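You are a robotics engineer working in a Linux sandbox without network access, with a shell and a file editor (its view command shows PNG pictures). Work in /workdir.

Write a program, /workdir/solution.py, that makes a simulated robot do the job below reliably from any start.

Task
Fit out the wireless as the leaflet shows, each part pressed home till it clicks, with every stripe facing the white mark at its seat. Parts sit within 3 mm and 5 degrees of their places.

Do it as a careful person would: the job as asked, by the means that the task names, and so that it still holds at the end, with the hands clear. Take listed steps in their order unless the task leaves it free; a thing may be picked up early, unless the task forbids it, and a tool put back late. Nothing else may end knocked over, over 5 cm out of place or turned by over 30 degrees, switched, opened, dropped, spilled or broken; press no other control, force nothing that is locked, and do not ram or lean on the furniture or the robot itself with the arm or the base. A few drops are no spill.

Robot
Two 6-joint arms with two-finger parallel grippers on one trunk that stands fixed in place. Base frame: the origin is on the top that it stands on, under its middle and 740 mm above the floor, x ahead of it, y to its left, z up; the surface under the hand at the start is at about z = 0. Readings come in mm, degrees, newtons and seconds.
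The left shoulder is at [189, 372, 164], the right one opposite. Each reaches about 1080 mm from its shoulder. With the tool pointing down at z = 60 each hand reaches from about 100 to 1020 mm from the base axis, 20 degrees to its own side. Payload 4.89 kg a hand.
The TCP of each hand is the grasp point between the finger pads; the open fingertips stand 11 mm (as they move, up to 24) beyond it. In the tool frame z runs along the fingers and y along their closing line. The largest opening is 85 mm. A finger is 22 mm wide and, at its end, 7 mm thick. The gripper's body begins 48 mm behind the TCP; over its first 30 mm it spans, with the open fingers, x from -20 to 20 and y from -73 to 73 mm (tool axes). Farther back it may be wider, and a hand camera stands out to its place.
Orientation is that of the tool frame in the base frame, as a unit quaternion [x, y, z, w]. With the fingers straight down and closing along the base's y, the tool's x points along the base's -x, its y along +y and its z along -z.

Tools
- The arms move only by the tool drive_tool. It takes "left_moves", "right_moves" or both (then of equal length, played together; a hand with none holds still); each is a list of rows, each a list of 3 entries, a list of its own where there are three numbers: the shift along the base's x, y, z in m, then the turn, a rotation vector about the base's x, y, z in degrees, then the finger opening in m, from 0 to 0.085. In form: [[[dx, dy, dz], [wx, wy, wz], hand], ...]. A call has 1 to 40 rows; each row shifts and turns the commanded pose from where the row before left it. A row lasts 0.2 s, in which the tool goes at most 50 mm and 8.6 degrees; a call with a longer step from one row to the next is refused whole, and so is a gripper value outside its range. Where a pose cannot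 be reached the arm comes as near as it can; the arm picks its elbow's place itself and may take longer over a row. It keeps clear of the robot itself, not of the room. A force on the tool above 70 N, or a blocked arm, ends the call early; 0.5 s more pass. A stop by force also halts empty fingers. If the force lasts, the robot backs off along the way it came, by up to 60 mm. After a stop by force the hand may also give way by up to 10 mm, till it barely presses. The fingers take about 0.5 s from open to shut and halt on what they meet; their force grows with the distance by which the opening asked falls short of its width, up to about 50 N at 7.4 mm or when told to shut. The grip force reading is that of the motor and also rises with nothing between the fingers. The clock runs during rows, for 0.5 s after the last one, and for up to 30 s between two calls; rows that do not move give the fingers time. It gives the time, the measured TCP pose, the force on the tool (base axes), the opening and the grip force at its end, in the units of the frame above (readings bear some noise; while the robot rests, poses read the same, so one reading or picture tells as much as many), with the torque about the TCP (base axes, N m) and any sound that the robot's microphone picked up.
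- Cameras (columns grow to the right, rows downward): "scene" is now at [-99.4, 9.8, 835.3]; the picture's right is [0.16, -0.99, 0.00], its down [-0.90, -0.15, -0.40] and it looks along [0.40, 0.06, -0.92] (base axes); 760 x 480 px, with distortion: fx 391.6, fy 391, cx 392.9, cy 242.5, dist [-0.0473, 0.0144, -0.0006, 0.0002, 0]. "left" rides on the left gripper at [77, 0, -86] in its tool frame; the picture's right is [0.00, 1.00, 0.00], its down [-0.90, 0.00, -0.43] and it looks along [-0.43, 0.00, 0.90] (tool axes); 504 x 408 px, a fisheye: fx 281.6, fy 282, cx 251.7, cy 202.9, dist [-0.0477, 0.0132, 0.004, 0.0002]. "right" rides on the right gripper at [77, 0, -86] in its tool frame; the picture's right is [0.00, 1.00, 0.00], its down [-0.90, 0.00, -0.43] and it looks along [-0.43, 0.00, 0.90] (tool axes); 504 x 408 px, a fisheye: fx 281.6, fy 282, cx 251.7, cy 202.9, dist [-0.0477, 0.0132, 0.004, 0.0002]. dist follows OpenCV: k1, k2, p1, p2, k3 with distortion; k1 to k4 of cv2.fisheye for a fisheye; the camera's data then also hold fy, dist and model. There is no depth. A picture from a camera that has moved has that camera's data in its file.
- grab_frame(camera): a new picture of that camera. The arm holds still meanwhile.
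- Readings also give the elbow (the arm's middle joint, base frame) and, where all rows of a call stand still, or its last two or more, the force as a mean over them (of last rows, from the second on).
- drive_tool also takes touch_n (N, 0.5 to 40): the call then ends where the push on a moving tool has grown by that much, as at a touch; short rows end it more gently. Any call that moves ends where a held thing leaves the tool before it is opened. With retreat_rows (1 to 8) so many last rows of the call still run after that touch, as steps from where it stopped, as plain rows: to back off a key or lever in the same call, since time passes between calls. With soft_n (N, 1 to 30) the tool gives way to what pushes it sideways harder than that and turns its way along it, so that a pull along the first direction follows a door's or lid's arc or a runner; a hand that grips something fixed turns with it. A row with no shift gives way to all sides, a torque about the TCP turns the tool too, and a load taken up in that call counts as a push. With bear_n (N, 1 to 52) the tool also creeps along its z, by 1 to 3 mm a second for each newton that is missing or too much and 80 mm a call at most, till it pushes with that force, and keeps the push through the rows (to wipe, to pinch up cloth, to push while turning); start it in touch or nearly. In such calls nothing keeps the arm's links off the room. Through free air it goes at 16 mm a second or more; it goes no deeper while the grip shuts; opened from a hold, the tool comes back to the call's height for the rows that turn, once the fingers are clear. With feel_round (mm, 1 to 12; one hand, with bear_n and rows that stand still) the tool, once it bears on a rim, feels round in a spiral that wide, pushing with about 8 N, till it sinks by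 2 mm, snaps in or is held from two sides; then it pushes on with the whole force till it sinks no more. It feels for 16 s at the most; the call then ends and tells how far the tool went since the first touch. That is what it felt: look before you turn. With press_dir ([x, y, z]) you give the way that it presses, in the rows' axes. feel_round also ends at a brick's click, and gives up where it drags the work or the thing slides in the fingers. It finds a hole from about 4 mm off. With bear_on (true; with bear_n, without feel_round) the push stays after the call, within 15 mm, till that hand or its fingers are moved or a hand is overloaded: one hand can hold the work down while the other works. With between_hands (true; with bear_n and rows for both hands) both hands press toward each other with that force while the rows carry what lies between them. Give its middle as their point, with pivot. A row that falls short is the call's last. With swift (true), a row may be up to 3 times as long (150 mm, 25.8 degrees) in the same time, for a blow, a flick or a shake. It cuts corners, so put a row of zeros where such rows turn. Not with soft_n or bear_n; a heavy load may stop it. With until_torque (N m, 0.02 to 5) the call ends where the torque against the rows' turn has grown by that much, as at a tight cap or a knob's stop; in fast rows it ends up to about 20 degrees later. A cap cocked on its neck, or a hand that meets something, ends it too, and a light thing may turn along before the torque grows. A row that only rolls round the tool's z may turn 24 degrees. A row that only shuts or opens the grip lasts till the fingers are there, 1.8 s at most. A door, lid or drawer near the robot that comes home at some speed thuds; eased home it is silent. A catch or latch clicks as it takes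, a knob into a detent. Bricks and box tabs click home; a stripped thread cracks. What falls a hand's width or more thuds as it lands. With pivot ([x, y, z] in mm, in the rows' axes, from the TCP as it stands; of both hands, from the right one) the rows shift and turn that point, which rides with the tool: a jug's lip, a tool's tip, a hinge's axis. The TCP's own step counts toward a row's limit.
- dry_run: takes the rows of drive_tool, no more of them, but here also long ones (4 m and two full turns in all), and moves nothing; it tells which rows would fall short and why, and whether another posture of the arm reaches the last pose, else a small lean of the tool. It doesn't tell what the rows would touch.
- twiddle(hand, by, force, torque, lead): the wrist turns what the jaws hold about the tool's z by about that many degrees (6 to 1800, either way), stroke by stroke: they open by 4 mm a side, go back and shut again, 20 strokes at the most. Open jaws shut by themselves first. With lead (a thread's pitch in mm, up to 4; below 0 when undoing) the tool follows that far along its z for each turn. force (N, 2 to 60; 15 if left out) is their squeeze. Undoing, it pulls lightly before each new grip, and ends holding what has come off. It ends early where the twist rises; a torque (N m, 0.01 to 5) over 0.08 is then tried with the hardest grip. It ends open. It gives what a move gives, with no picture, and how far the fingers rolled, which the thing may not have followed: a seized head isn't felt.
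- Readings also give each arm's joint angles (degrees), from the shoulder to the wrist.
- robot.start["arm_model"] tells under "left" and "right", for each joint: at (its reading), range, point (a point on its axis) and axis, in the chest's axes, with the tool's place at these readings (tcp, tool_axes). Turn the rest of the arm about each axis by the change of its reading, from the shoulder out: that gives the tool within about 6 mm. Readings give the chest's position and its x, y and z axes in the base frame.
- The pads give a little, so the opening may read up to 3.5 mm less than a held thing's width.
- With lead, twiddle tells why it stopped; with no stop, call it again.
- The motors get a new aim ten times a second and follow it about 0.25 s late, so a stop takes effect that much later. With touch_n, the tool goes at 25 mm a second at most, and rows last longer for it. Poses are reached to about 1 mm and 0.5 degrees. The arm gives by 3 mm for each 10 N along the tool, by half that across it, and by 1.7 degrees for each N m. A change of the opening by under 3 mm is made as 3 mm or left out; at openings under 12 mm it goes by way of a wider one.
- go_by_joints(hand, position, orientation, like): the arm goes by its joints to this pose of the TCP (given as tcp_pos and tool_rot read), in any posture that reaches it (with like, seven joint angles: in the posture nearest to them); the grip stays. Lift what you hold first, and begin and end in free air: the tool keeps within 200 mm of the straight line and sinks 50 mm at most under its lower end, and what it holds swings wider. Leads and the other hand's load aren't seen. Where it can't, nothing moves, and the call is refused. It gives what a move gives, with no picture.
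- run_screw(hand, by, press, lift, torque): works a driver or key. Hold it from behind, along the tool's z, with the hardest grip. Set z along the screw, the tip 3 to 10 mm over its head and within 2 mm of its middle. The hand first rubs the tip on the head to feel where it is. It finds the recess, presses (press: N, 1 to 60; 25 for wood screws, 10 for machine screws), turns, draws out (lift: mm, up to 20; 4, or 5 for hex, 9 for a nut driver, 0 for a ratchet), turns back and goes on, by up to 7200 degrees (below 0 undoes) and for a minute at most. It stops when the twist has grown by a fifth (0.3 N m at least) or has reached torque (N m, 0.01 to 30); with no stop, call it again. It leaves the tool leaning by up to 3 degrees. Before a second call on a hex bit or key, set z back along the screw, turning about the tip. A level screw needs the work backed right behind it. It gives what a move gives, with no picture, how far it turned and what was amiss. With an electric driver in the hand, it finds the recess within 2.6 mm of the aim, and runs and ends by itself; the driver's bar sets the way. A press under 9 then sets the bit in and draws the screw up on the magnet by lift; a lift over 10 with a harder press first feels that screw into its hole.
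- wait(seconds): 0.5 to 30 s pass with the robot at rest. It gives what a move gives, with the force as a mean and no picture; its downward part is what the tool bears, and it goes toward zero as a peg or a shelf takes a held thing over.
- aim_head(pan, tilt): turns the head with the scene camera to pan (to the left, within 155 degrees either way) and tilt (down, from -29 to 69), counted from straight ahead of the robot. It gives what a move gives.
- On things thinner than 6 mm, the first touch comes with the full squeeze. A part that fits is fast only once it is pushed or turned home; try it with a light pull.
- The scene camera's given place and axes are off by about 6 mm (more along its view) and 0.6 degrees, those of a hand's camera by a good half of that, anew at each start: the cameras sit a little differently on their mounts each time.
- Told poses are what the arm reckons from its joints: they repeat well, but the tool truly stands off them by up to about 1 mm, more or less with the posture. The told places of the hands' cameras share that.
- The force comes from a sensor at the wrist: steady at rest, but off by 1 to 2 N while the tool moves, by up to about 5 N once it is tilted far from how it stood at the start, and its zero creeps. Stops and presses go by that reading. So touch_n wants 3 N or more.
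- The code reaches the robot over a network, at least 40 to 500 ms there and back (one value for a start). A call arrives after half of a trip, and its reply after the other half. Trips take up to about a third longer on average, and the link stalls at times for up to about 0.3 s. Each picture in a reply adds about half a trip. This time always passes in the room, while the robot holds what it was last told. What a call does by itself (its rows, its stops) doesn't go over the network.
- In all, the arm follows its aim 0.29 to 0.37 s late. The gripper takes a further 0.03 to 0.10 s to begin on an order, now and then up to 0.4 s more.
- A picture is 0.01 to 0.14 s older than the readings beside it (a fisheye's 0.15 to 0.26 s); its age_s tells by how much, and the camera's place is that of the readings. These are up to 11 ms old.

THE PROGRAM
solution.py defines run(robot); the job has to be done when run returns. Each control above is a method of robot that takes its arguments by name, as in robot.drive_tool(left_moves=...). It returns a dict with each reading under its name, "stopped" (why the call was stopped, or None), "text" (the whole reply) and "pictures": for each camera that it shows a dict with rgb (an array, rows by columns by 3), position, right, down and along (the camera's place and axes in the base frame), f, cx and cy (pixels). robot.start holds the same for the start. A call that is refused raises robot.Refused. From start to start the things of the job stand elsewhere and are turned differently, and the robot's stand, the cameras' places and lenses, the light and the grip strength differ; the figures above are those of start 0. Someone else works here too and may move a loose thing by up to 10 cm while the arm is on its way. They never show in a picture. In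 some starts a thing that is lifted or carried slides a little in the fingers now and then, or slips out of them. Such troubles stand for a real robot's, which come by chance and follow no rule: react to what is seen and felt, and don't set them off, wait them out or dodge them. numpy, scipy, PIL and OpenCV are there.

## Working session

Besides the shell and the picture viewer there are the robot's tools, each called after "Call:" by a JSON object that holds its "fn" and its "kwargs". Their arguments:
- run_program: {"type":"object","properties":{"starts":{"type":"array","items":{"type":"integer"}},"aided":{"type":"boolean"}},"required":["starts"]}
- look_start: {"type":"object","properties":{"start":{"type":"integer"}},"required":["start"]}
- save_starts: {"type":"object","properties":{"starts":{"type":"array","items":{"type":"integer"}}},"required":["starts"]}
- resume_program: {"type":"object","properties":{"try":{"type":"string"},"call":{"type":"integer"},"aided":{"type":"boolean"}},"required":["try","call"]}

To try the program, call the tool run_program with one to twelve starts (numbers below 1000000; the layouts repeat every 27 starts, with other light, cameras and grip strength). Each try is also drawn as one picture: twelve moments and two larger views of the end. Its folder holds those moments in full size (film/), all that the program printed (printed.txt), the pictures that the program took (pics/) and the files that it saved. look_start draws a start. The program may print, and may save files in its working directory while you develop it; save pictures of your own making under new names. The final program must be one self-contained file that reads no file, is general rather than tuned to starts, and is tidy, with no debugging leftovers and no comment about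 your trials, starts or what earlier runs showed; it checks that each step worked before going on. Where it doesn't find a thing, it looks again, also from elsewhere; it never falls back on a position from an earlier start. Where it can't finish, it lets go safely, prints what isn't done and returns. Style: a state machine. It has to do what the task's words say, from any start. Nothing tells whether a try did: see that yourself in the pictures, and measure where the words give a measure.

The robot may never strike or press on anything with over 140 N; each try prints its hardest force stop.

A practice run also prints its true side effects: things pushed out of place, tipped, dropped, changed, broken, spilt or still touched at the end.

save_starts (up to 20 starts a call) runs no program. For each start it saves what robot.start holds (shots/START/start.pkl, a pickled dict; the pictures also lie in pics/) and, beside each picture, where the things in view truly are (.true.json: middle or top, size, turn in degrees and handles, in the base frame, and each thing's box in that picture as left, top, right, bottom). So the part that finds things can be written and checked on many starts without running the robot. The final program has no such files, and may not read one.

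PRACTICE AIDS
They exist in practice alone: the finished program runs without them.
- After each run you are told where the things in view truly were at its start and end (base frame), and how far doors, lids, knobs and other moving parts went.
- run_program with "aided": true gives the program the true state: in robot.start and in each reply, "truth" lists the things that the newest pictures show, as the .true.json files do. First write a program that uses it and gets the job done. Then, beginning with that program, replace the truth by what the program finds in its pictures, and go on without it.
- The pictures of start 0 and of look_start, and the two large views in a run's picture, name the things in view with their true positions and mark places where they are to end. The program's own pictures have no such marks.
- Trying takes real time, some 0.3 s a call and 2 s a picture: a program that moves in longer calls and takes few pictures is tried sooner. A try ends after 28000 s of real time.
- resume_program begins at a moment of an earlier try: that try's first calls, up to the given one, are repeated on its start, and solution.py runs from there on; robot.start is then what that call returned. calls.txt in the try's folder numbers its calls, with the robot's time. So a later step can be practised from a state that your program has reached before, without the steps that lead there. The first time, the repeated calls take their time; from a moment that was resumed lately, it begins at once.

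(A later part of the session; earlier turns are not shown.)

```bash
cd /workdir && cat src/m_job.py | head -300
```

```text
# ---------------------------------------------------------------- the job

@dataclass
class Step:
    """A part and its seat, as the leaflet shows them."""
    kind: Kind
    place: str
    foot: tuple  # where the part's foot ends, in the case's frame
    entry: float  # how far above that it first meets its seat
    fetches: Part = None  # if the step is only to bring this part nearer

    @property
    def seat(self):
        return shift(self.foot)


def plug_step(kind, place, socket):
    return Step(kind, place, (*SOCKETS[socket], SOCKET_TOP - BASE_LOW), BASE_LOW)


STEPS = [plug_step(RED, "V1", 0), plug_step(GOLD, "V2", 1), plug_step(GREY, "V3", 2),
         plug_step(BLUE, "V5", 4), plug_step(CLEAR, "V4", 3),
         plug_step(GREEN, "LONG", 5), plug_step(ORANGE, "MEDIUM", 6),
         Step(CAN, "LONG", (*SOCKETS[5], PLATE), 67), Step(CAN, "MEDIUM", (*SOCKETS[6], PLATE), 67),
         Step(DIAL, "its shaft", (*SHAFTS[0], 54), 12),
         Step(KNOB, "VOLUME", (*SHAFTS[1], 54), 12), Step(KNOB, "TONE", (*SHAFTS[2], 54), 12)]
MOST_TROUBLES = 10  # for one step
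IN_SEAT = 4.5  # a part that comes this near to its seat has surely gone in
MAYBE_IN_SEAT = 9.5  # one that is stopped up to here may have, if it has slid down in the fingers
DETENT = 1.5  # how far above its seat a part stands before the click
KEY_PLAY = 15.7  # how far a plug turns to each side in its socket before the click


class Job:
    """The state machine: each state is a method that returns the next one."""

    def __init__(self, robot):
        self.bench = Bench()
        self.body = Body(robot, self.bench)
        self.lookout = Lookout(self.body, self.bench)
        self.bench.parts = [Part(step.kind) for step in STEPS]
        self.to_do, self.done, self.fetched = list(STEPS), [], []
        self.step = self.part = self.hold = self.arm = self.grip = None
        self.last_seen = self.seat_tool = self.free_force = self.trouble = self.stuck = None
        self.only_moving = self.surely_in = self.has_swung = False
        self.troubles = self.searches = self.moves = self.misses = 0
        self.empty_places, self.fallen = [], set()  # places where a part was not; kinds that may rest in any way

    def run(self):
        state = self.start
        while state:
            try:
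                state = state()
            except (Trouble, self.body.robot.Refused) as trouble:
                print(f"{state.__name__}: {trouble}")
                self.troubles += 1
                if isinstance(trouble, Lost):
                    self.lose_part()
                self.trouble, self.stuck = trouble, state
                state = self.finish if self.troubles > MOST_TROUBLES + 5 else self.recover

    # -- getting to know the bench

    def start(self):
        for arm in self.body.arms:
            self.bench.make_room_for(arm.balls()[0])
            self.body.glide(arm, shift(Z * (SURVEY_HEIGHT - arm.pose[2, 3])) @ arm.pose)
        return self.survey

    def survey(self):
        bench = self.bench
        views = self.lookout.tour()
        score, (x, y, yaw) = Map(views, PLATE, WHOLE_BENCH, 5).best(CASE_PATTERN, 15, np.arange(0, 360, 8))
        if score < 0.5:
            raise Trouble("the case was not found")
        bench.case = upright([x, y, 0], yaw)
        bench.find_fixtures(views, FIXTURES[:1])
        bench.unexplored = bench.unexplored[LEAFLET in bench.fixtures:]
        views += self.lookout.calibrate()
        bench.find_fixtures(views, FIXTURES)
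        bench.find_parts(views, WITHIN_REACH, bench.parts)
        bench.unexplored = bench.unexplored[:-1]
        return self.plan_ahead

    def plan_ahead(self):
        """Seated valves may bar an arm's swing; a part that would then be hard to reach is fetched first."""
        bench, arms = self.bench, self.body.arms
        for arm in arms:
            arm.find_stop([solid for step in STEPS for solid in step.kind.solids(bench.case @ step.seat)])
        for step, part in zip(STEPS, bench.parts):
            if part.pose is not None and part not in self.fetched and max(arm.stop for arm in arms) > JOINT_LOW[0]:
                above = frame(part.middle, -Z) @ spins([0, 90])
                if not any(arm.at_ease(arm.reach(above), 8).any() for arm in arms):
                    self.to_do.insert(0, replace(step, fetches=part))
                    self.fetched.append(part)
        return self.next_step

    def next_step(self):
        if not self.to_do:
            return self.finish
        self.step = step = self.to_do.pop(0)
        self.troubles = self.searches = self.moves = self.misses = 0
        self.empty_places, self.has_swung = [], False
        self.body.forget_shunned()
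        self.body.left.caution = self.body.right.caution = 0.0
        if step.kind is CAN and not step.fetches and step.place not in [coil.place for coil in self.done]:
            return self.next_step
        seat = transform(self.bench.case, step.foot)
        self.part = step.fetches or min((part for part in self.bench.loose_parts() if part.kind is step.kind),
                                        key=lambda part: part.distance(seat) + 2000 * (part.pose is None))
        self.last_seen = seat if self.part.pose is None else self.part.middle
        return self.approach

    def lose_part(self):
        if self.part.pose is not None:
            self.last_seen = self.part.middle
            self.empty_places.append(cylinder(shift(self.last_seen), -30, 30, 25))
        self.part.pose = None

    def note_fall(self, point):
        """The part may have come to rest in any way, somewhere round this point."""
        self.part.pose = self.part.seat = self.hold = None
        self.last_seen, self.searches = point, 0
        self.fallen.add(self.part.kind)

    def search(self):
        """Looks for the part round where it was last seen, and after that all over the bench."""
        bench, lookout, self.searches = self.bench, self.lookout, self.searches + 1
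        if self.searches % 2:
            target, area = np.append(self.last_seen[:2], PLATE), area_round(self.last_seen, 230)
            views = [lookout.view_of(target, [290])]
            self.check_case(views[0])
            bench.find_parts_near(views[0], self.last_seen, 230, self.empty_places)
            views += lookout.views_round(target, 290) if self.part.kind in self.fallen else []
        else:
            self.raise_hands()
            views, area = lookout.tour(), WITHIN_REACH
            lookout.find_case_again()
            bench.find_fixtures(views, FIXTURES)
            bench.find_parts(views, area, bench.loose_parts(), self.empty_places)
            if self.part.pose is None:
                self.fallen.add(self.part.kind)
        if self.part.kind in self.fallen:
            lookout.find_fallen(self.part, views, area, self.empty_places)
        if not self.searches % 2:
            self.empty_places = []
            if self.part.pose is None:
                raise Trouble(f"the {self.part.kind.name} was not found")
        return self.approach

    def check_case(self, view):
        """Makes sure of the case's place. Returns whether it is where it was."""
        stayed = self.lookout.case_stayed(view, self.hold.kind.solids(self.hold.place) if self.hold else ())
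        if not stayed:
            self.lookout.find_case_again()
        return stayed

    # -- picking up

    @property
    def hover(self):
        """How far above its seat a part clears all that stands on the case."""
        tops = [part.seat[2, 3] + part.kind.length for part in self.bench.parts if part.seat is not None]
        return max(tops + [SOCKET_TOP + 20]) + 32 - self.step.foot[2]

    def seatings(self, arm, held, width, any_yaw, gap=2.0):
        """Tool poses that seat a part which is held so, and the cost of each."""
        tools = self.bench.case @ self.step.seat @ spins(range(0, 360, 10) if any_yaw else [0]) @ inverse(held)
        return tools, seat_costs(arm, self.bench, tools, width, self.hover, gap)

    def can_seat(self, arm, grip, any_yaw, gap=2.0):
        """Whether the arm can seat a part that it holds so, even if that turns out to be turned a little."""
        helds = inverse(grip.tool) @ spins([0] if any_yaw else [0, -6, 6])
        return all(np.isfinite(self.seatings(arm, held, grip.width, any_yaw, gap)[1]).any() for held in helds)

    def plan_pick(self):
        """An arm and a grip that lead on to the seat, or else ones that bring the part into the open."""
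        part, kind, arms = self.part, self.part.kind, self.body.arms
        best = partial(plan_pick, bench=self.bench, part=part, favoured=self.grip)
        if self.step.fetches or part.mouth_unknown or part.toppled:
            plan = None
        elif kind.lies:
            givers = [arm for arm in arms if self.can_seat(arm.other, top_grip(kind, 0), True)]
            plan = givers and best(givers, grips=pick_grips(kind, True, self.has_swung))
        else:
            seats, grips = partial(self.can_seat, any_yaw=not kind.striped), pick_grips(kind, True)
            plan = best(arms, grips=grips, useful=partial(seats, gap=6.0)) or best(arms, grips=grips, useful=seats)
        self.only_moving = not plan
        if plan:
            return plan
        grips = turning_grips(part) if part.toppled else pick_grips(kind, False)
        for gap in (2.0, -1.5, -5.0):
            plan = plan or best(arms, grips=grips, least_gap=gap)
        if not plan:
            self.body.forget_shunned()
            raise Lost(f"no grip on the {kind.name}")
        return plan

    def go_over_part(self):
        """Brings a hand over the part, for the best grip to which there is a way."""
        for _ in range(4):
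            self.arm, self.grip = self.plan_pick()
            goal = self.part.pose @ self.grip.tool
            self.body.set_opening(self.arm, self.grip.opening)
            with contextlib.suppress(NoWay):
                return self.body.travel(self.arm, goal @ shift(-Z * APPROACH), rest=3, then=goal)
        raise NoWay(f"no free way to the {self.part.kind.name}")

    def approach(self):
        """Has a close look at the part from where its grip begins; in case of doubt, also from above."""
        bench, part = self.bench, self.part
        if part.pose is None:
            return self.search
        if part.mouth_unknown and not (self.step.fetches or part.astray):
            self.lookout.find_mouth(part)
        self.go_over_part()
        view = self.body.look(self.arm)
        if part not in bench.find_parts_near(view, part.middle) or not part.shows_in(view, SURELY):
            if part not in bench.find_parts_near(self.lookout.view_of(part.middle, [280]), part.middle):
                raise Lost(f"the {part.kind.name} is not where it was")
            self.go_over_part()
        return self.grasp

    def grasp(self):
        body, part, kind = self.body, self.part, self.part.kind
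        was_only_moving = self.only_moving
        arm, grip = self.plan_pick()
        goal = part.pose @ grip.tool
        above = goal @ shift(-Z * APPROACH)
        move, rotvec = np.linalg.norm(difference(arm.pose, above), axis=1)
        if arm is not self.arm or move > 45 or rotvec > 35 or self.only_moving > was_only_moving:
            self.moves += 1
            if self.moves > 3:
                self.moves = 0
                raise Trouble(f"the {kind.name} is seen at another place each time")
            return self.approach
        body.set_opening(arm, grip.opening)
        body.glide(arm, above)
        body.glide(arm, goal @ shift(-Z * 45), rest=1)
        if body.feel(arm, goal, 6) and np.linalg.norm(arm.pose[:3, 3] - goal[:3, 3]) > 3:
            self.miss(arm, goal, f"a finger met something beside the {kind.name}")
        self.hold = take(body, arm, kind, grip, not kind.lies)
        if self.hold is None:
            self.miss(arm, goal, f"the fingers missed the {kind.name}")
        self.last_seen, part.pose = part.middle, None
        body.glide(arm, above, rest=3)
        if self.look_at_hold() < PLAINLY and kind.lies:
            body.glide(arm, shift(Z * 50) @ above)
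            return self.find_in_hand
        return self.carry_on()

    def miss(self, arm, goal, why):
        """A grip has failed: it is not tried again, and each third time the part is looked for elsewhere."""
        arm.shunned.append(joint_angles(arm.hand, goal)[0])
        self.misses += 1
        raise Trouble(why) if self.misses % 3 else Lost(why)

    def carry_on(self):
        """The state that comes next for a part in the hand."""
        hold = self.hold
        if self.only_moving:
            return self.lay_down
        if not hold.kind.lies:
            return self.come_over_seat
        if not hold.from_top:
            return self.pass_to_top
        return self.measure if angle_between(hold.pose[:3, 2], -Z) < 15 else self.pass_back

    def look_at_hold(self):
        """Has the hand's own camera tell how it holds the part. Returns how plainly it shows."""
        hold, view = self.hold, self.body.look(self.hold.arm)
        if hold.kind.lies:
            return hold.refit([view], (1, 1, 4, 3, 3), np.outer([-12, 12, -24, 24], Z))
        score = hold.refit([view], (1.5, 1.5, 0.7, 0.5, 0.5), np.outer([-6, 6], hold.pose[0, :3]))
        if hold.kind is DIAL:
            hold.pose = inverse(hold.arm.pose) @ dial_turned(view, hold.place)[0]
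        return score

    def find_in_hand(self):
        axis = self.hold.pose[:3, 2]
        find_in_hand(self.body, self.hold)
        self.has_swung |= angle_between(self.hold.pose[:3, 2], axis) > 20
        return self.carry_on()

    # -- from hand to hand

    def pass_part(self, grips, to_top):
        giver = self.hold.arm
        self.hold = pass_on(self.body, self.hold, grips, to_top)
        self.body.glide(giver, giver.pose @ shift(-Z * APPROACH), rest=1)

    def pass_to_top(self):
        """The other hand takes the part by its top; if the stripe is known, so that it can seat it."""
        hold, taker = self.hold, self.hold.arm.other
        side = bearing(inverse(hold.pose)[:3, 2])
        grips = [top_grip(hold.kind, side + roll) for roll in range(0, 360, 30)]
        for grip, roll in zip(grips, range(0, 360, 30)):
            grip.cost = 4 * abs(np.cos(np.radians(roll)))
```

```bash
cd /workdir && cat src/m_job.py | tail -n +301; cat dev/snap.py dev/rl.py dev/harness.py
```

```text
        if hold.stripe_known:
            grips = [grip for grip in grips if self.can_seat(taker, grip, False)]
        self.pass_part(grips, True)
        return self.measure

    def pass_back(self):
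        """The other hand takes the part by its foot, so that it can be taken anew or laid down."""
        kind, ways = self.hold.kind, itertools.product(range(0, 360, 30), (False, True))
        self.pass_part([cross_grip(kind, foot_height(kind), side, flip) for side, flip in ways], False)
        return self.lay_down if self.only_moving or self.troubles > MOST_TROUBLES else self.pass_to_top

    def measure(self):
        measure(self.body, self.hold)
        return self.come_over_seat

    def lay_down(self):
        """Lays the part on free wood."""
        body, hold, arm = self.body, self.hold, self.hold.arm
        if hold.from_top and hold.kind.lies:
            return self.pass_back
        places = plan_resting(arm, self.bench, hold.kind, hold.pose)
        body.travel_to_any((arm, shift(Z * APPROACH) @ place @ inverse(hold.pose)) for place in places)
        body.feel(arm, shift(-Z * (APPROACH + 6)) @ arm.pose, 4)
        self.part.pose, self.hold = hold.kind.resting(*hold.kind.place_of(hold.place)), None
        self.part.mouth_known = False
        let_go(body, arm, 16)
        body.glide(arm, arm.pose @ shift(-Z * APPROACH))
        body.forget_shunned()
        self.troubles += 1
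        if self.step.fetches or self.troubles > MOST_TROUBLES:
            return self.next_step
        if not hold.kind.lies:
            self.note_fall(self.part.middle)
        return self.approach

    # -- seating

    def come_over_seat(self):
        body, hold, arm = self.body, self.hold, self.hold.arm
        tools, costs = self.seatings(arm, hold.pose, hold.width, not hold.kind.striped)
        if not np.isfinite(costs).any():
            self.troubles += 1
            return self.pass_back if hold.kind.lies else self.lay_down
        self.seat_tool = inverse(self.bench.case) @ tools[costs.argmin()]
        body.travel(arm, self.over_seat(self.hover), rest=3, then=self.over_seat(0))
        if not self.check_case(body.look(arm)):
            self.troubles += 1
            return self.come_over_seat if self.troubles <= MOST_TROUBLES else self.recover
        return self.lower

    def over_seat(self, height):
        return shift(Z * height) @ self.bench.case @ self.seat_tool

    def height_over_seat(self):
        return self.hold.arm.pose[2, 3] - self.over_seat(0)[2, 3]

    def lower(self):
        """Lowers the part by feel till it stands in its seat."""
        body, arm, name, entry = self.body, self.hold.arm, self.hold.kind.name, self.step.entry
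        if body.feel(arm, self.over_seat(entry + 12), 7):
            raise Trouble(f"the {name} met something above its seat")
        body.run_rows(arm, [], rest=1)
        if not self.lookout.case_stayed(body.look(arm), self.hold.kind.solids(self.hold.place)) and self.troubles < 2:
            raise Trouble("the case is not where it was")
        body.settle(arm, self.over_seat(entry + 12))
        body.heard, self.free_force, self.surely_in = "", arm.force, False
        for _ in range(3):
            height = self.height_over_seat()
            body.feel(arm, shift(-Z * (height + 4)) @ arm.pose, 5)
            print('touch at', round(self.height_over_seat(), 1), arm.force, body.heard)  # DEV
            if body.clicked() or not IN_SEAT < self.height_over_seat() < height - 1:
                break
        if body.clicked():
            return self.press
        on_rim = self.height_over_seat() > (MAYBE_IN_SEAT if self.hold.kind.lies else IN_SEAT)
        return self.feel_round if on_rim else self.align

    def feel_round(self):
        """Feels for the seat round where the part has met its rim."""
        body, arm, height = self.body, self.hold.arm, self.height_over_seat()
        body.run_rows(arm, [], rest=3, bear_n=10, feel_round=6, press_dir=[0, 0, -1])
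        print('felt', round(self.height_over_seat(), 1), np.round(arm.pose[:2, 3] - self.over_seat(0)[:2, 3], 1), body.heard)  # DEV
        if body.clicked():
            return self.press
        if self.hold.kind is CAN and self.height_over_seat() > self.step.entry - 5:
            self.only_moving = True  # it may be the wrong way up, so it is laid down and looked at anew
        if self.height_over_seat() > MAYBE_IN_SEAT:
            raise Trouble(f"the {self.hold.kind.name} does not go in")
        self.surely_in = self.height_over_seat() < height - 5
        return self.align

    def align(self):
        """Turns the stripe to the mark; after the click that can't be done."""
        self.surely_in |= self.height_over_seat() < IN_SEAT or self.hold.kind is CAN
        if self.hold.kind.striped:
            self.body.ease_off(self.hold.arm, self.free_force)
            return self.centre_key if self.hold.kind.plugs else self.turn_dial
        return self.press

    def centre_key(self):
        """Feels how far the plug's key lets it turn to each side, and turns it to the middle of that play."""
        body, arm = self.body, self.hold.arm
        axis, start, solids = transform(self.bench.case, self.step.foot), arm.pose, self.bench.solids()
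        axis[:2] += (arm.pose - self.over_seat(0))[:2, 3]

        def turned():
            return difference(start, arm.pose)[1][2]

        middles, middle = [], 0.0
        for way in (1, -1):
            turns = spins(middle + way * np.array([0, 7, 14, 21]))
            q = joint_angles(arm.hand, shift(axis) @ turns @ shift(-axis) @ start)
            if not np.all(np.ptp(q, 0) < 60) or not arm.fits(q, solids, 1.0, hand_balls(arm.width)).all():
                continue
            if not body.swivel(arm, axis, middle + 9 * way - turned(), 3.0, rest=1, until_torque=0.3):
                body.swivel(arm, axis, -4 * way, rest=2)
            if body.swivel(arm, axis, 15 * way, 0.4, rest=1, until_torque=0.3):
                raise Trouble(f"the {self.hold.kind.name}'s key is not in its keyway")
            middles.append(turned() - way * KEY_PLAY)
            middle, self.surely_in = np.mean(middles), True
            print('key', round(turned(), 1), np.round(arm.force - self.free_force, 1))  # DEV
        print('keymid', round(middle, 1))  # DEV
        if middles and np.ptp(middles) > 9:
            raise Trouble(f"the {self.hold.kind.name} has turned in the fingers")
        body.swivel(arm, axis, middle - turned(), rest=3)
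        return self.press

    def bear_on_skirt(self):
        """Takes the dial anew with the fingertips on its skirt; if it slid under the push, it would also roll."""
        body, hold, arm = self.body, self.hold, self.hold.arm
        place = hold.place
        place[2, 3] = self.step.foot[2] + DETENT
        lowest = bounds(place_balls(arm.pose, hand_balls(hold.width)))[0][0, 2]
        let_go(body, arm, 6)
        body.run_rows(arm, [(Z * (place[2, 3] + SKIRT - 1 - lowest) / 3, np.zeros(3))] * 3, rest=1)
        body.set_opening(arm, 0)
        hold.pose = inverse(arm.pose) @ place
        arm.load = hold.kind.balls(hold.pose)
        print('skirt', round(lowest - place[2, 3] - SKIRT, 1), np.round(arm.force - self.free_force, 1), body.heard)  # DEV

    def turn_dial(self):
        """Turns the dial on its shaft till the hand's camera shows its stripe at the mark."""
        if self.surely_in:
            self.bear_on_skirt()
        for _ in range(4):
            self.look_at_hold()
            off = wrap(bearing(self.bench.case[:3, 0]) - bearing(self.hold.place[:3, 0]))
            print('align', round(off, 1))  # DEV
            if abs(off) < 1.2 or self.body.clicked():
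                return self.press
            self.body.swivel(self.hold.arm, self.hold.place[:3, 3], off, rest=3)
        raise Trouble("the dial does not turn to its mark")

    def press(self):
        """Presses the part home and lets it go."""
        body, arm = self.body, self.hold.arm
        clicked = body.push_home(arm, self.free_force, 2.5)
        if not clicked and not self.surely_in:
            raise Shifted(f"the {self.hold.kind.name} does not click")
        self.part.seat, self.hold, self.arm = self.step.seat, None, arm
        let_go(body, arm, RELEASE)
        body.glide(arm, shift(Z * 85) @ arm.pose, rest=1)
        return self.inspect if clicked else self.tamp

    def tamp(self):
        """Presses on the top of a part that stands in its seat, with the fingers shut."""
        body, arm, kind = self.body, self.arm, self.part.kind
        tools, costs = self.seatings(arm, inverse(frame(Z * (kind.length + fingertip(0) + 12), -Z)), 0, True)
        above = tools[costs.argmin()]
        body.set_opening(arm, 0)
        body.travel(arm, shift(Z * 40) @ above)
        body.feel(arm, shift(-Z * 18) @ above, 5)
        clicked = body.push_home(arm, self.free_force, 6.0)
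        body.glide(arm, shift(Z * 60) @ above)
        body.set_opening(arm, 40)
        if not clicked:
            print(f"the {kind.name} does not click")
        return self.inspect if clicked else self.next_step

    def inspect(self):
        """Looks at the seated part, from the side of its mark if that can be done."""
        kind, part = self.part.kind, self.part
        for sides in ((0, -20, 20), (-50, 50), (120, 180, 240)):
            pose = self.bench.case @ part.seat
            leans = (50, 40, 25) if kind.lies else (10, 20, 30)
            sights = np.concatenate([leaning(lean, bearing(-pose[:3, 1]) + np.array(sides)) for lean in leans])
            try:
                view = self.lookout.view_of(transform(pose, Z * min(35, kind.length)), [190, 230], sights,
                                            np.repeat([0, 300, 900], len(sides)))
            except NoWay:
                continue
            self.check_case(view)
            pose = self.bench.case @ part.seat
            fitted, share = fit_outline(kind, [(view, WORLD)], pose, (1, 1, 3, 1, 1))
            turned = stripe_off(kind, view, fitted)
            print('inspect', kind.name, round(share, 2), np.round((inverse(pose) @ fitted)[:3, 3], 1), round(turned, 1))  # DEV
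            if share > 0.3:
                if abs(turned) > 5:
                    print(f"Not done: the {kind.name}'s stripe is {abs(turned):.0f} degrees off its mark")
                self.done.append(self.step)
                return self.plan_ahead
        self.note_fall(pose[:3, 3])
        raise Trouble(f"the {kind.name} is not seen in its seat")

    # -- when something goes wrong, and at the end

    def raise_hands(self):
        """Draws each hand that stands low back along its fingers, or straight up from the case."""
        for arm in self.body.arms:
            if solid_gap(arm.balls()[:, ALL_LINKS:], self.bench.solids())[0] < TRANSIT_GAP:
                near_case = case_solids(self.bench.case)[0].distance(arm.pose[:3, 3] * [1, 1, 0]) < 0
                self.body.glide(arm, shift(Z * self.hover if near_case else -arm.pose[:3, 2] * APPROACH) @ arm.pose)

    def recover(self):
        body, hold = self.body, self.hold
        body.run_rows(body.left, [], rest=2)
        if hold and not len(hold.arm.load):
            self.note_fall(hold.kind.middle(hold.place))
        for arm in body.arms:
            if self.stuck in (self.measure, self.find_in_hand):  # the next look is to have another background
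                arm.shunned.append(arm.q)
            if arm.opening == 0 and not (self.hold and self.hold.arm is arm):
                let_go(body, arm, 12 if arm.width > 10 else 40)
        if self.step is None:
            return self.survey if self.troubles <= MOST_TROUBLES else self.finish
        self.raise_hands()
        if self.part.seat is not None:
            return self.next_step
        if self.hold is None:
            return self.approach if self.troubles <= MOST_TROUBLES else self.next_step
        if isinstance(self.trouble, Shifted) and self.troubles <= MOST_TROUBLES:
            return self.find_in_hand if hold.kind.lies else self.lay_down
        fell_short = any(arm.caution for arm in body.arms)
        no_pass = isinstance(self.trouble, NoWay) and self.stuck == self.pass_to_top and not fell_short
        if self.troubles > MOST_TROUBLES or self.troubles % 3 == 0 or no_pass:
            return self.lay_down
        if not hold.kind.lies:
            self.look_at_hold()
        return self.carry_on()

    def finish(self):
        """Sets down what is still held, takes the hands clear and tells what is not done."""
        try:
            if self.hold:
                arm, self.hold = self.hold.arm, None
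                self.body.feel(arm, shift(-Z * arm.pose[2, 3]) @ arm.pose, 4)
                let_go(self.body, arm, 16)
            self.raise_hands()
            for arm in self.body.arms:
                with contextlib.suppress(NoWay):
                    self.body.travel(arm, shift(Z * max(SURVEY_HEIGHT - arm.pose[2, 3], 0)) @ arm.pose)
        except (Trouble, self.body.robot.Refused) as trouble:
            print(f"finish: {trouble}")
        for step in STEPS:
            if step not in self.done:
                print(f"Not done: {step.kind.name} at {step.place}")
        return None


def run(robot):
    Job(robot).run()
"""snapshot tools: bench_of(snap)"""
__name__='x'
exec(open('/workdir/dev/rl.py').read())
def snaps_of(name): return pickle.load(open(glob.glob(f'/workdir/runs/{name}*')[0]+'/snaps.pkl','rb'))
def bench_of(s):
    b=Bench(); b.unexplored=[]; b.case=s['case']; b.right,b.left,b.back=s['room']; b.edges=s.get('edges',(b.right,b.left))
    b.fixtures={t:p for t,p in zip((LEAFLET,COFFER,*RACKS),s['fixtures']) if p is not None}
    b.parts=[Part(KN[n],p,seat,m) for n,p,seat,m in s['parts']]
    return b
"""run-log tools: exec(open('dev/rl.py').read())"""
exec(open('/workdir/dev/ds.py').read())
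np.set_printoptions(suppress=True,linewidth=200,precision=2)
KN={k.name:k for k in (RED,GOLD,GREY,BLUE,CLEAR,GREEN,ORANGE,CAN,DIAL,KNOB)}
def rlog(name):
    d=glob.glob(f'/workdir/runs/{name}*')[0] if not name.startswith('/') else name
    L=pickle.load(open(d+'/log.pkl','rb')); pics=sorted(p for p in glob.glob(d+'/pics/*.png') if not p.split('/')[-1].startswith('000'))
    return L,pics
def rview(L,pics,i):
    e=L[i]; p=dict(e['picture'],rgb=np.array(Image.open(pics[i]).convert('RGB')))
    cam=Camera(p,e['tools'][e['hand']]); cam.correction=[x for x in L if x['hand']==e['hand']][-1]['correction']
    return View(cam,p,e['balls'].astype(float))
def tname(k): return {'can':'screening can','dial':'tuning dial','knob':'fluted knob'}.get(k.name,k.name)
def truth_of(e,kind,near):
    ts=[t for t in e['truth'] or [] if t['name']==tname(kind)]
    return min(ts,key=lambda t:np.linalg.norm(np.array(t['centre'])-near)) if ts else None
def draw(view,kind,pose,z=2,col=(0,255,0),im=None,half=110):
    im=cv2.resize(view.rgb,None,fx=z,fy=z,interpolation=cv2.INTER_CUBIC) if im is None else im
    pts,_=kind.edges(transform(inverse(pose),view.eye))
    for p in view.project(transform(pose,pts)): cv2.circle(im,tuple(int(v) for v in np.round((p+.5)*z-.5)),1 if z>2 else 0,col,-1)
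    return im
def crop(im,view,point,half,z):
    c=(view.project(np.array(point,float))*z).astype(int); h=half*z
    im=np.pad(im,((h,h),(h,h),(0,0))); c=np.clip(c,0,np.array(im.shape[1::-1])-2*h); return im[c[1]:c[1]+2*h,c[0]:c[0]+2*h]

# ================= development harness (not part of the final program)
import pickle, time, resource, os
_look = Body.look
LOG, SNAPS = [], []
TRUTH = {}
def _state(): return getattr(Job, 'now', '')
def look(self, arm):
    reply = self.robot.grab_frame(camera=arm.hand); picture = reply["pictures"][arm.hand]
    balls = np.concatenate([each.balls(tool=hand_balls(each.width))[0] for each in self.arms])
    job = Job.me; hold = job.hold
    LOG.append(dict(hand=arm.hand, state=_state(), step=job.step and job.step.kind.name, picture={k: v for k, v in picture.items() if k != 'rgb'}, balls=balls.astype(np.float32),
                    tools={a.hand: a.pose.copy() for a in self.arms}, correction=arm.camera.correction.copy(), truth=reply.get('truth'), case=job.bench.case,
                    hold=hold and (hold.arm.hand, hold.kind.name, hold.pose.copy()), part=job.part and job.part.pose))
    Job.truth = reply.get('truth') or []
    view = View(arm.camera, picture, balls); view.n = len(LOG) - 1
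    return view
Body.look = look
_rows = Body.run_rows
def run_rows(self, arm, steps, rest=2, **o):
    real = self.robot.drive_tool
    def drive(**k):
        r = real(**k); Job.t = r['time']
        if r.get('heard') and 'snap' not in str(r['heard']): print('   HEARD', r['heard'], r['time'])
        if r['stopped'] and not {'touch_n', 'bear_n', 'until_torque'} & set(k): print('   STOP', r['stopped'][:160], r['time'])
        if 'short' in r['text']:
            print('   SHORT', [l for l in r['text'].splitlines() if 'short' in l][0][:300], np.round(r['left_joint angles']), np.round(r['right_joint angles']), r['left_tcp_pos'], r['right_tcp_pos'])
        if 'feel_round' in k or 'until_torque' in k: print('   TEXT', r['stopped'], [l for l in r['text'].splitlines() if not l.startswith(('left_', 'right_', 'chest', 'head', 'time'))])
        return r
    class R: drive_tool = staticmethod(drive)
    keep, self.robot = self.robot, R
    try: return _rows(self, arm, steps, rest, **o)
    finally: self.robot = keep
Body.run_rows = run_rows
def _wrap(name):
    f = getattr(Job, name)
    def g(self):
        Job.now = name
        if name == 'next_step' or VERBOSE: print(f'[{getattr(Job, "t", 0):.0f}s cpu{time.process_time():.0f} #{len(LOG)}] {name}', (self.to_do[0].kind.name if self.to_do else '') if name == 'next_step' else '')
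        if name == 'recover':
            b = self.bench
            SNAPS.append(dict(n=len(LOG), case=b.case, room=(b.right, b.left, b.back), edges=b.edges, fixtures=[b.fixtures.get(t) for t in (LEAFLET, COFFER, *RACKS)],
                              parts=[(p.kind.name, p.pose, p.seat, p.mouth_known) for p in b.parts], part=self.part and b.parts.index(self.part), why=str(self.trouble),
                              arms=[(a.pose, a.q, a.width, a.opening, a.load, list(a.shunned), a.caution, a.stop) for a in self.body.arms],
                              hold=self.hold and (self.hold.arm.hand, self.hold.pose, self.hold.width, self.hold.from_top)))
        out = f(self)
        if name == 'inspect' or (name == 'come_over_seat' and VERBOSE):
            ts = [t for t in Job.truth if self.step.kind.name.split()[0] in t['name'] and 'tilt' in t and 'rack' not in t['name']]
            cs = [t for t in Job.truth if 'case' in t['name']]
            if ts and cs and name == 'inspect':
                C = upright([*cs[0]['centre'][:2], 0], cs[0]['yaw']); t = min(ts, key=lambda t: np.linalg.norm(transform(inverse(C), t['centre'])[:2] - self.step.foot[:2]))
                print('   TRUTH', np.round(transform(inverse(C), t['centre']) - self.step.foot - Z * self.step.kind.length / 2, 1), 'yaw', wrap(t['yaw'] - cs[0]['yaw']), 'tilt', t['tilt'])
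        return out
    g.__name__ = name
    setattr(Job, name, g)
VERBOSE = True
for _n in ('start survey plan_ahead next_step search approach grasp find_in_hand pass_to_top pass_back measure lay_down come_over_seat lower feel_round align centre_key turn_dial press tamp inspect recover finish').split(): _wrap(_n)
def run(robot):
    import sys, builtins
    np.set_printoptions(suppress=True, linewidth=200)
    out = open('trace.txt', 'w', buffering=1); real = builtins.print
    def pr(*a, **k):
        real(*a, **k, file=out)
        if str(a[0]).startswith('Not done'): real(str(a[0])[:110])
    globals()['print'] = pr
    Job.me = job = Job(robot)
    ST = int(os.getcwd().split('start')[-1]) if 'start' in os.getcwd() else -1; print('cwd', os.getcwd())
    if os.path.exists('/workdir/dev/force.py'): exec(open('/workdir/dev/force.py').read(), globals() | locals())
    elif ONLY: job.to_do = [STEPS[i] for i in ONLY]
    try: job.run()
    finally:
        pickle.dump(LOG, open('log.pkl', 'wb')); pickle.dump(SNAPS, open('snaps.pkl', 'wb'))
        real('end', getattr(Job, 't', 0), 'cpu', round(time.process_time()), 'MB', resource.getrusage(0).ru_maxrss // 1024)
```

```bash
cd /workdir && cat src/j_grips.py src/l_hands.py
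```

```text
# ---------------------------------------------------------------- choosing grips and places

APPROACH = 70.0  # the straight way along the fingers to a grip
RELEASE = 8.0  # how much the fingers open to let a seated part go
ALL_ROUND = spins(range(0, 360, 6))


@dataclass
class Grip:
    """A way to hold a part: the tool's pose in the part's frame, and the hand's opening on the way there."""
    tool: np.ndarray
    width: float
    opening: float
    cost: float = 0.0


def cross_grip(kind, height, side, flip=False, pitch=0.0, depth=10.0):
    """The fingers come from this side of the part and reach past its axis by depth."""
    width = kind.width_at(height - 10, height + 10)
    tips = frame(Z * height, -heading(side), Z if flip else -Z) @ turn(Y * pitch) @ shift(Z * depth)
    tool = tips @ shift(-Z * fingertip(width))
    return Grip(tool, width, width + 22, 4 * flip + 0.25 * abs(pitch) + 1.6 * (10 - depth))


def top_grip(kind, roll, pitch=0.0):
    """The fingers come from the part's top; a pitch turns the hand about the middle of what they hold."""
    width = kind.width_at(kind.hold - 22, kind.hold + 12)
    tool = frame(Z * (kind.hold - 16), -Z, heading(roll)) @ turn(Y * pitch) @ shift(-Z * (16 + 0.15 * abs(pitch)))
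    return Grip(tool, width, width + 20, 0.8 * abs(pitch))


def foot_height(kind):
    """Where a part is best held crosswise."""
    return 23.0 if kind.plugs else 17.0


@lru_cache(3)
def pick_grips(kind, top_free, balanced=False):
    """The grips for a part that rests on the bench; with top_free, those that leave its top to the other hand.

    They favour its foot; without top_free, or if balanced, its middle.
    """
    if kind.lies:
        best, grips = foot_height(kind) if top_free and not balanced else kind.length / 2, []
        heights = np.arange(foot_height(kind) - 6, kind.hold - 36, 6) if top_free else np.arange(15, kind.hold - 4, 8)
        sides, pitches = (0, -12, 12, -24, 24), (0, -15, 15, -30, 30, -45, 45)
        for height, side, *rest in itertools.product(heights, sides, (False, True), pitches, (10, 5)):
            grips.append(cross_grip(kind, height, side, *rest))
            grips[-1].cost += 0.4 * abs(side) + (0.6 if top_free else 0.15) * abs(height - best)
    else:
        grips = [top_grip(kind, roll, pitch) for roll in range(0, 360, 10) for pitch in (0, -12, 12, -24, 24, -36, 36)]
    return with_openings(grips)


def with_openings(grips):
    """Each of the grips, with the hand opened wide and, for tight places, less so."""
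    spares = [(22, 0, 0), (12, 0, 4), (12, -3, 6), (12, 3, 6), (6, 0, 10)]  # opening beyond the width, offset, cost
    return [Grip(grip.tool @ shift(Y * aside), grip.width, grip.width + spare, grip.cost + cost)
            for grip in grips for spare, aside, cost in spares]


def landings(kind, held):
    """Poses at the origin in which a held part can be set down, the best first; if need be it touches with an edge."""
    for slope in (0, -12, 12, -24, 24, -36, 36) if kind.lies else (0, -15, -30, -42, kind.side_lean - 90):
        poses = kind.resting(0, 0, 0, slope) @ ALL_ROUND
        yield poses[np.argmin((poses @ inverse(held))[:, 2, 2])]


def turning_grips(part):
    """The grips across a toppled part that lean so far that the hand can set it down turned toward its usual rest."""
    kind, grips = part.kind, []
    heights = [SKIRT / 2] if kind is DIAL else kind.length / 2 + np.array([0, -4, 4])
    for height, *rest in itertools.product(heights, (False, True), range(-75, 76, 15), (10, 5, 2)):
        grip = cross_grip(kind, height, 0, *rest)
        for landing in landings(kind, inverse(grip.tool)):
            tool, left = landing @ grip.tool, kind.askew(landing)
            lowest = bounds(place_balls(tool, hand_balls(grip.width)))[0][0, 2]
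            if left < kind.askew(part.pose) - 40 and lowest > 1.5 and angle_between(tool[:3, 2], -Z) < 50:
                grips += [replace(grip, tool=spin @ grip.tool, cost=grip.cost + left) for spin in ALL_ROUND[::3]]
                break
    return with_openings(grips)


def plan_pick(arms, bench, part, grips, useful=None, least_gap=2.0, favoured=None):
    """The arm and the grip that take a resting part best, or None; useful(arm, grip) may rule some out."""
    tools = part.pose @ np.array([grip.tool for grip in grips])
    solids = bench.solids(but=[part])
    floor, others, own = solids[:1], solids[1:], part.kind.solids(part.pose)
    options = [(arm, arm.reach(tools, APPROACH)) for arm in arms]
    costs = [grip.cost - 4 * (grip is favoured) for grip in grips]
    costs = np.concatenate([arm.travel_cost(q) / 100 + costs for arm, q in options])
    order = np.argsort(costs)[:np.isfinite(costs).sum()]
    best_cost, best = np.inf, None
    for begin in range(0, len(order), 200):
        batch = order[begin:begin + 200]
        if costs[batch[0]] > best_cost:
            break
        chosen = batch % len(grips)
        opened = np.array([hand_balls(grips[i].opening) for i in chosen])
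        shut = np.array([hand_balls(grips[i].width) for i in chosen])
        for balls in (opened, shut):
            balls[..., :3] = balls[..., :3] @ tools[chosen, :3, :3].transpose(0, 2, 1) + tools[chosen, None, :3, 3]
        gap = np.minimum(solid_gap(opened, others, 12.0), solid_gap(opened, own, 12.0) + 4)
        good = (gap > least_gap) & (solid_gap(shut, floor) > 1.5)
        for i, (arm, q) in enumerate(options):
            tried = good & (batch // len(grips) == i)
            if tried.any():
                good[tried] = arm.spare_room(arm.balls(q[chosen[tried]], hand_balls(0)), solids) > 0
        total = np.where(good, costs[batch] + 0.5 * np.maximum(9 - gap, 0) ** 2, np.inf)
        for k in np.argsort(total):
            if total[k] >= best_cost:
                break
            (arm, _), grip = options[batch[k] // len(grips)], grips[chosen[k]]
            way = arm.reach(tools[chosen[k]] @ np.array([shift(-Z * back) for back in (0, 12, 30, APPROACH)]))
            hand = hand_balls(grip.opening)
            if arm.fits(way, solids, min(least_gap, 1.0), hand).all():
                cost = total[k] + max(12 - arm.room_to_robot(arm.balls(way, hand)).min(), 0)
                if cost < best_cost and (not useful or useful(arm, grip)):
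                    best_cost, best = cost, (arm, grip)
    return best


def seat_costs(arm, bench, tools, width, hover, least_gap):
    """The cost of each of the tool poses over a seat; infinite where the arm can't come down to it from the hover."""
    solids, hand = bench.solids(), hand_balls(width + RELEASE)
    q = [arm.reach(shift(Z * height) @ tools) for height in (0, hover / 3, hover)]
    good = np.abs(q[0] - q[2]).max(1) < 60
    for postures in q:
        good[good] = ~np.isnan(postures[good, 0])
        if good.any():
            good[good] = arm.fits(postures[good], solids, least_gap, hand)
    costs = np.full(len(tools), np.inf)
    if good.any():
        gap = solid_gap(place_balls(tools[good], hand), solids, 15.0)
        costs[good] = arm.travel_cost(q[2][good]) + 60 * (15 - gap)
    return costs


def meeting_poses(bench, upper):
    """Poses in mid-air for a part whose top leans toward the upper arm, and what speaks against each."""
    places = np.array(list(itertools.product((230, 310, 390), range(-300, 301, 100), (120, 180, 250))), float)
    places = places[solid_gap(np.insert(places, 3, 0, 1)[:, None], bench.solids(), 99.0) > 65]
    axes = np.concatenate([-leaning(lean, upper.side * np.array([50, 70, 90, 115, 140])) for lean in (30, 45, 60)])
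    turns = (np.array([frame(0 * Z, axis) for axis in axes])[:, None] @ spins(range(0, 360, 20))).reshape(-1, 4, 4)
    poses = np.tile(turns, (len(places), 1, 1))
    poses[:, :3, 3] = np.repeat(places, len(turns), 0)
    over_case = case_solids(bench.case)[0].distance(poses[:, :3, 3] * [1, 1, 0]) < 50
    return poses, 2 * poses[:, 2, 3] + 500 * over_case + 5 * np.abs(angle_between(poses[:, :3, 2], Z) - 45)


def plan_pass(giver, bench, held, grips, upper):
    """Ways to pass a part on: its pose in mid-air and the taker's grip, the best first."""
    taker, solids = giver.other, bench.solids()
    giving = place_balls(inverse(held), np.concatenate([hand_balls(giver.width), hand_balls(giver.width + 22)]))
    backs = np.array([shift(-Z * back) for back in (0, 20, 45)])
    gaps = [ball_gap(place_balls(grip.tool @ backs, hand_balls(grip.opening)), giving).min() for grip in grips]
    grips = [(grip, 30 * grip.cost + 60 * max(12 - gap, 0)) for grip, gap in zip(grips, gaps) if gap > 3]
    if not grips:
        return
    poses, costs = meeting_poses(bench, upper)
    tools = poses @ inverse(held)
    q = giver.reach(tools, APPROACH)
    keep = ~np.isnan(q[:, 0]) & (tools[:, 2, 2] < -0.4)
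    poses, q, costs = poses[keep], q[keep], costs[keep] + giver.travel_cost(q[keep])
    taking = np.concatenate([taker.reach(poses @ grip.tool, APPROACH) for grip, _ in grips])
    total = np.concatenate([costs + cost for _, cost in grips]) + taker.travel_cost(taking)
    total[np.concatenate([poses @ grip.tool for grip, _ in grips])[:, 2, 2] > -0.4] = np.inf
    hand, apart = hand_balls(grips[0][0].opening), ARMS_GAP + max(giver.caution, taker.caution)

    def test(batch):
        gives, takes = q[batch % len(q)], taking[batch]
        good = giver.fits(gives, solids, TRANSIT_GAP) & taker.fits(takes, solids, TRANSIT_GAP, hand)
        if good.any():
            a, b = giver.balls(gives[good]), taker.balls(takes[good], hand)
            backed = [arm.reach(tool_poses(arm.hand, at[good]) @ shift(-Z * APPROACH))
                      for arm, at in ((giver, gives), (taker, takes))]
            good[good] = ((np.minimum(ball_gap(a[:, :ALL_LINKS], b), ball_gap(a, b[:, :ALL_LINKS])) > apart)
                          & giver.fits(backed[0], solids, 15) & taker.fits(backed[1], solids, 15, hand))
        return good

    for i in in_order(total, test, 4000):
        yield poses[i % len(q)], grips[i // len(q)][0]


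def plan_resting(arm, bench, kind, held):
    """Poses on free wood where the arm can lay a part down, the best first."""
    places = grid(np.arange(200, 481, 35), np.arange(-450, 451, 35), 20).reshape(-1, 3)
    solids = bench.solids()
    room = solid_gap(np.insert(places, 3, 0, 1)[:, None], solids[1:] + TRUNK, 110.0)
    places = places[np.argsort(0.05 * np.abs(places[:, 1]) - room)[:12]]
    places = np.array([upright([x, y, 0], yaw) for x, y, _ in places for yaw in range(0, 360, 30)])
    hand = hand_balls(arm.width + 16)
    for landing in landings(kind, held):
        poses = places @ landing
        tools = poses @ inverse(held)
        q = arm.reach(tools, APPROACH)
        gaps = solid_gap(place_balls(tools, np.concatenate([hand, arm.load])), solids[1:], 50.0)
        q[gaps < 10] = np.nan
        for i in in_order(arm.travel_cost(q) - 40 * gaps, lambda batch: arm.fits(q[batch], solids, 1.0, hand)):
            yield poses[i]


# ---------------------------------------------------------------- holding a part

PADS = 14.0  # how far beyond the TCP the pads hold a part
SHOWN_ROLLS = np.array([-120.0, 0.0, 120.0])
SIDE_ANGLES = np.arange(-80.0, 81.0)


@dataclass
class Hold:
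    """A part in a hand, with its pose in the tool's frame."""
    arm: Arm
    kind: Kind
    pose: np.ndarray
    width: float
    from_top: bool
    stripe_known: bool = False
    just_found: bool = False  # whether it has been looked at from all round since it last gave trouble

    @property
    def place(self):
        return self.arm.pose @ self.pose

    def swung(self):
        """The poses that the part may have taken by swinging between the pads and sliding in them."""
        held_at = transform(inverse(self.pose), Z * PADS)[2]
        turns = np.array([turn(Y * angle) for angle in range(-90, 91, 10)]) @ shift(-self.pose[:3, 3]) @ self.pose
        return np.concatenate([shift(Z * depth) @ turns @ shift(-Z * (held_at + slide))
                               for depth in (PADS, PADS + 8) for slide in (-16, -8, 0, 8, 16)])

    def put(self, pose):
        self.pose, self.arm.load = pose, self.kind.balls(pose)

    def refit(self, views, slack, shifts=()):
        """Corrects the pose by views of the held part, trying it shifted too. Returns how plainly they show it."""
        guesses = [self.pose] + [self.pose @ shift(by) for by in shifts]
        score, pose = best_fit(self.kind, [(view, self.arm.pose) for view in views], guesses, slack)
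        print('  refit', round(score, 2))  # DEV
        if score > FAINTLY:
            self.put(pose)
        return score


def take(body, arm, kind, grip, from_top):
    """Shuts the hand on a part. Returns the hold, or None if the fingers don't stand at its width."""
    body.set_opening(arm, 0)
    if abs(arm.width - grip.width + 1) > 4:
        return None
    pose = inverse(grip.tool)
    pose[1, 3] = 0
    arm.load = kind.balls(pose)
    return Hold(arm, kind, pose, arm.width, from_top)


def let_go(body, arm, spare):
    arm.load = NO_BALLS
    body.set_opening(arm, arm.width + spare)


def pass_on(body, hold, grips, to_top):
    """Passes the part to the other hand, which takes it with one of the grips. Returns the new hold."""
    giver, taker, kind = hold.arm, hold.arm.other, hold.kind
    for place, grip in itertools.islice(plan_pass(giver, body.bench, hold.pose, grips, taker if to_top else giver), 5):
        try:
            body.set_opening(taker, grip.opening)
            body.travel(giver, place @ inverse(hold.pose))
            body.travel(taker, place @ grip.tool @ shift(-Z * APPROACH), rest=3, keep_other=True)
            break
        except NoWay:
            continue
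    else:
        raise NoWay("the hands can't meet")
    trusted, hold.just_found = hold.just_found, False
    if hold.refit([body.look(giver), body.look(taker)], (3, 3, 4, 4, 4)) < PLAINLY and not trusted:
        raise Shifted(f"the {kind.name} is not plainly seen in the hand")
    goal = hold.place @ grip.tool
    body.glide(taker, goal @ shift(-Z * 50), rest=0)
    if body.feel(taker, goal, 7):
        body.glide(taker, goal @ shift(-Z * APPROACH))
        raise Shifted("the hands touched")
    body.settle(taker, goal)
    new = take(body, taker, kind, grip, to_top)
    if new is None:
        body.set_opening(taker, grip.opening)
        body.glide(taker, goal @ shift(-Z * APPROACH))
        raise Shifted(f"the other hand did not get the {kind.name}")
    new.stripe_known = hold.stripe_known
    let_go(body, giver, 22)
    return new


def side_sights(bench, place):
    """Lines of sight across a pose's z to its origin, with a cost for those that have no plain wood behind it."""
    target = place[:3, 3]
    sights = np.concatenate([leaning(lean, range(0, 360, 24)) for lean in (12, 28, 44, 60)])
    across = np.abs(angle_between(sights, place[:3, 2]) - 90)
    sights, across = sights[across < 28], across[across < 28]
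    behind = np.stack([target + sights * ((z - target[2]) / sights[:, 2:]) for z in (0, 50)], 1)
    clutter = solid_gap(np.insert(behind, 3, 0, 2), bench.solids()[1:] + TRUNK, 50.0)
    return sights, 12 * across + 8 * (50 - np.maximum(clutter, 0))


def present(body, arm, beyond, distances):
    """Brings a hand to where it can be rolled all round, and the other camera to look at the point so far beyond it.

    Returns the rolls at which to look, the nearest first.
    """
    bench, solids = body.bench, body.bench.solids()
    tools, costs = meeting_poses(bench, arm)
    tools = np.concatenate([[arm.pose], tools[::6] @ frame(Z * (beyond + 35), -Z)])
    q, costs, rolls = arm.reach(tools), np.append(-1000.0, costs[::6]), np.arange(-150, 151, 30)

    def rolled(posture):
        return np.column_stack([np.tile(posture[:5], (len(rolls), 1)), rolls])

    def test(batch):
        return np.array([arm.fits(rolled(q[i]), solids, 15).all() for i in batch])

    for i in itertools.islice(in_order(costs + arm.travel_cost(q), test, 200), 6):
        hand, turns = hand_balls(arm.width), tool_poses(arm.hand, rolled(q[i]))
        outer = np.concatenate([hand[-12:], hand[:-12:5]])
        swept = np.concatenate([arm.balls(q[i:i + 1], hand)[0], *place_balls(turns, outer)])
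        held = np.concatenate(place_balls(turns, arm.load))
        target = tools[i] @ shift(Z * beyond)
        sights, extras = side_sights(bench, target)
        if not len(sights):
            continue
        goals = first(4, body.viewpoints([arm.other], target[:3, 3], distances, sights, extras, swept, held))
        try:
            if goals and i > 0:
                body.travel(arm, tools[i])
            body.travel_to_any(goals, keep_other=True)
            return SHOWN_ROLLS[::-1] if arm.roll > 0 else SHOWN_ROLLS
        except NoWay:
            continue
    raise NoWay("the other camera can't get a look at the part")


def find_in_hand(body, hold):
    """Finds the pose of a part that may have swung between the pads, by views from all round."""
    arm, kind, guesses, sightings = hold.arm, hold.kind, hold.swung(), []
    balls = kind.balls(hold.pose)
    arm.load = np.array([[0, 0, PADS, np.max(np.linalg.norm(balls[:, :3] - Z * PADS, axis=1) + balls[:, 3])]])
    try:
        for roll in present(body, arm, PADS + 20, [220, 260]):
            body.roll(arm, roll)
            sightings.append((body.look(arm.other), arm.pose))
        score, pose = best_fit(kind, sightings, [hold.pose, *guesses], (4, 4, 6, 6, 6))
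        print('  found', round(score, 2), round(angle_between(pose[:3, 2], hold.pose[:3, 2])))  # DEV
        if score < FAINTLY:
            raise Trouble(f"the {kind.name} is not seen in the hand")
        hold.pose, hold.just_found = pose, True
    finally:
        arm.load = kind.balls(hold.pose) if len(arm.load) else NO_BALLS


@dataclass
class Sighting:
    """A held part as one view shows it: its pose and the eye in the tool's frame, and the shades round its base."""
    pose: np.ndarray
    eye: np.ndarray
    facing: float
    shades: np.ndarray


def sight_held(body, hold, roll):
    body.roll(hold.arm, roll)
    view, tool = body.look(hold.arm.other), hold.arm.pose
    guesses = [hold.pose @ shift(Z * along) for along in (0, -4, 4)]
    score, pose = best_fit(hold.kind, [(view, tool)], guesses, (3, 3, 3, 3, 3))
    print('  sight', round(score, 2))  # DEV
    if score < FAINTLY:
        raise Shifted(f"the {hold.kind.name} is not where it should be in the hand")
    facing = bearing(transform(inverse(tool @ pose), view.eye))
    shades = shade_round(view, tool @ pose, facing + SIDE_ANGLES)
    return Sighting(pose, transform(inverse(tool), view.eye), facing, shades)


def agreed_pose(kind, sightings):
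    """The pose that sightings from all round agree on.

    Each tells only where the axis lies across its line of sight, and all share an error of the other arm.
    """
    ends = []
    for height in (0.0, kind.hold):
        points = np.array([transform(each.pose, Z * height) for each in sightings])
        across = unit(np.cross(Z, np.array([each.eye for each in sightings]) - points))[:, :2]
        rows, seen = np.column_stack([across, np.ones(len(points))]), np.sum(across * points[:, :2], 1)
        ends.append(np.array([*np.linalg.lstsq(rows, seen, rcond=None)[0][:2], np.median(points[:, 2])]))
    return frame(ends[0], ends[1] - ends[0], sightings[0].pose[:3, 0])


def measure(body, hold):
    """Finds how a part sits in the grip on its top, and where its stripe is, while the hand rolls it round."""
    arm, kind = hold.arm, hold.kind
    rolls = present(body, arm, kind.hold - foot_height(kind) - 12, [150, 180])
    sightings = [sight_held(body, hold, roll) for roll in rolls]
    hold.pose = agreed_pose(kind, sightings)
    if kind.striped:
        gloss = np.median([each.shades for each in sightings], 0)
        stripes = [stripe_in(each.shades - gloss) for each in sightings]
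        best = int(np.argmax([contrast for _, contrast in stripes]))
        dull = 60 + np.argmin(np.convolve(gloss, np.ones(25), "same")[60:101] + 0.02 * np.abs(np.arange(-20, 21)))
        roll = np.clip(wrap(rolls[best] + stripes[best][0] - dull), -168, 168)
        sightings.append(sight_held(body, hold, roll))
        expected = stripes[best][0] - wrap(roll - rolls[best])
        begin = int(np.clip(expected - 28, 0, len(SIDE_ANGLES) - 57))
        index, contrast = stripe_in(sightings[-1].shades[begin:begin + 57])
        index += begin
        print('stripes', np.round(stripes, 2).tolist(), 'expected', round(expected, 1), 'seen', round(index, 1), round(contrast, 2))  # DEV
        if contrast < 0.3 or abs(index - expected) > 12:
            raise Trouble(f"the {kind.name}'s stripe was not made out")
        pose = agreed_pose(kind, sightings)
        stripe = sightings[-1].pose[:3, :3] @ heading(sightings[-1].facing + SIDE_ANGLES[0] + index)
        hold.pose, hold.stripe_known = frame(pose[:3, 3], pose[:3, 2], np.cross(pose[:3, 2], stripe)), True
    arm.load = kind.balls(hold.pose)
```

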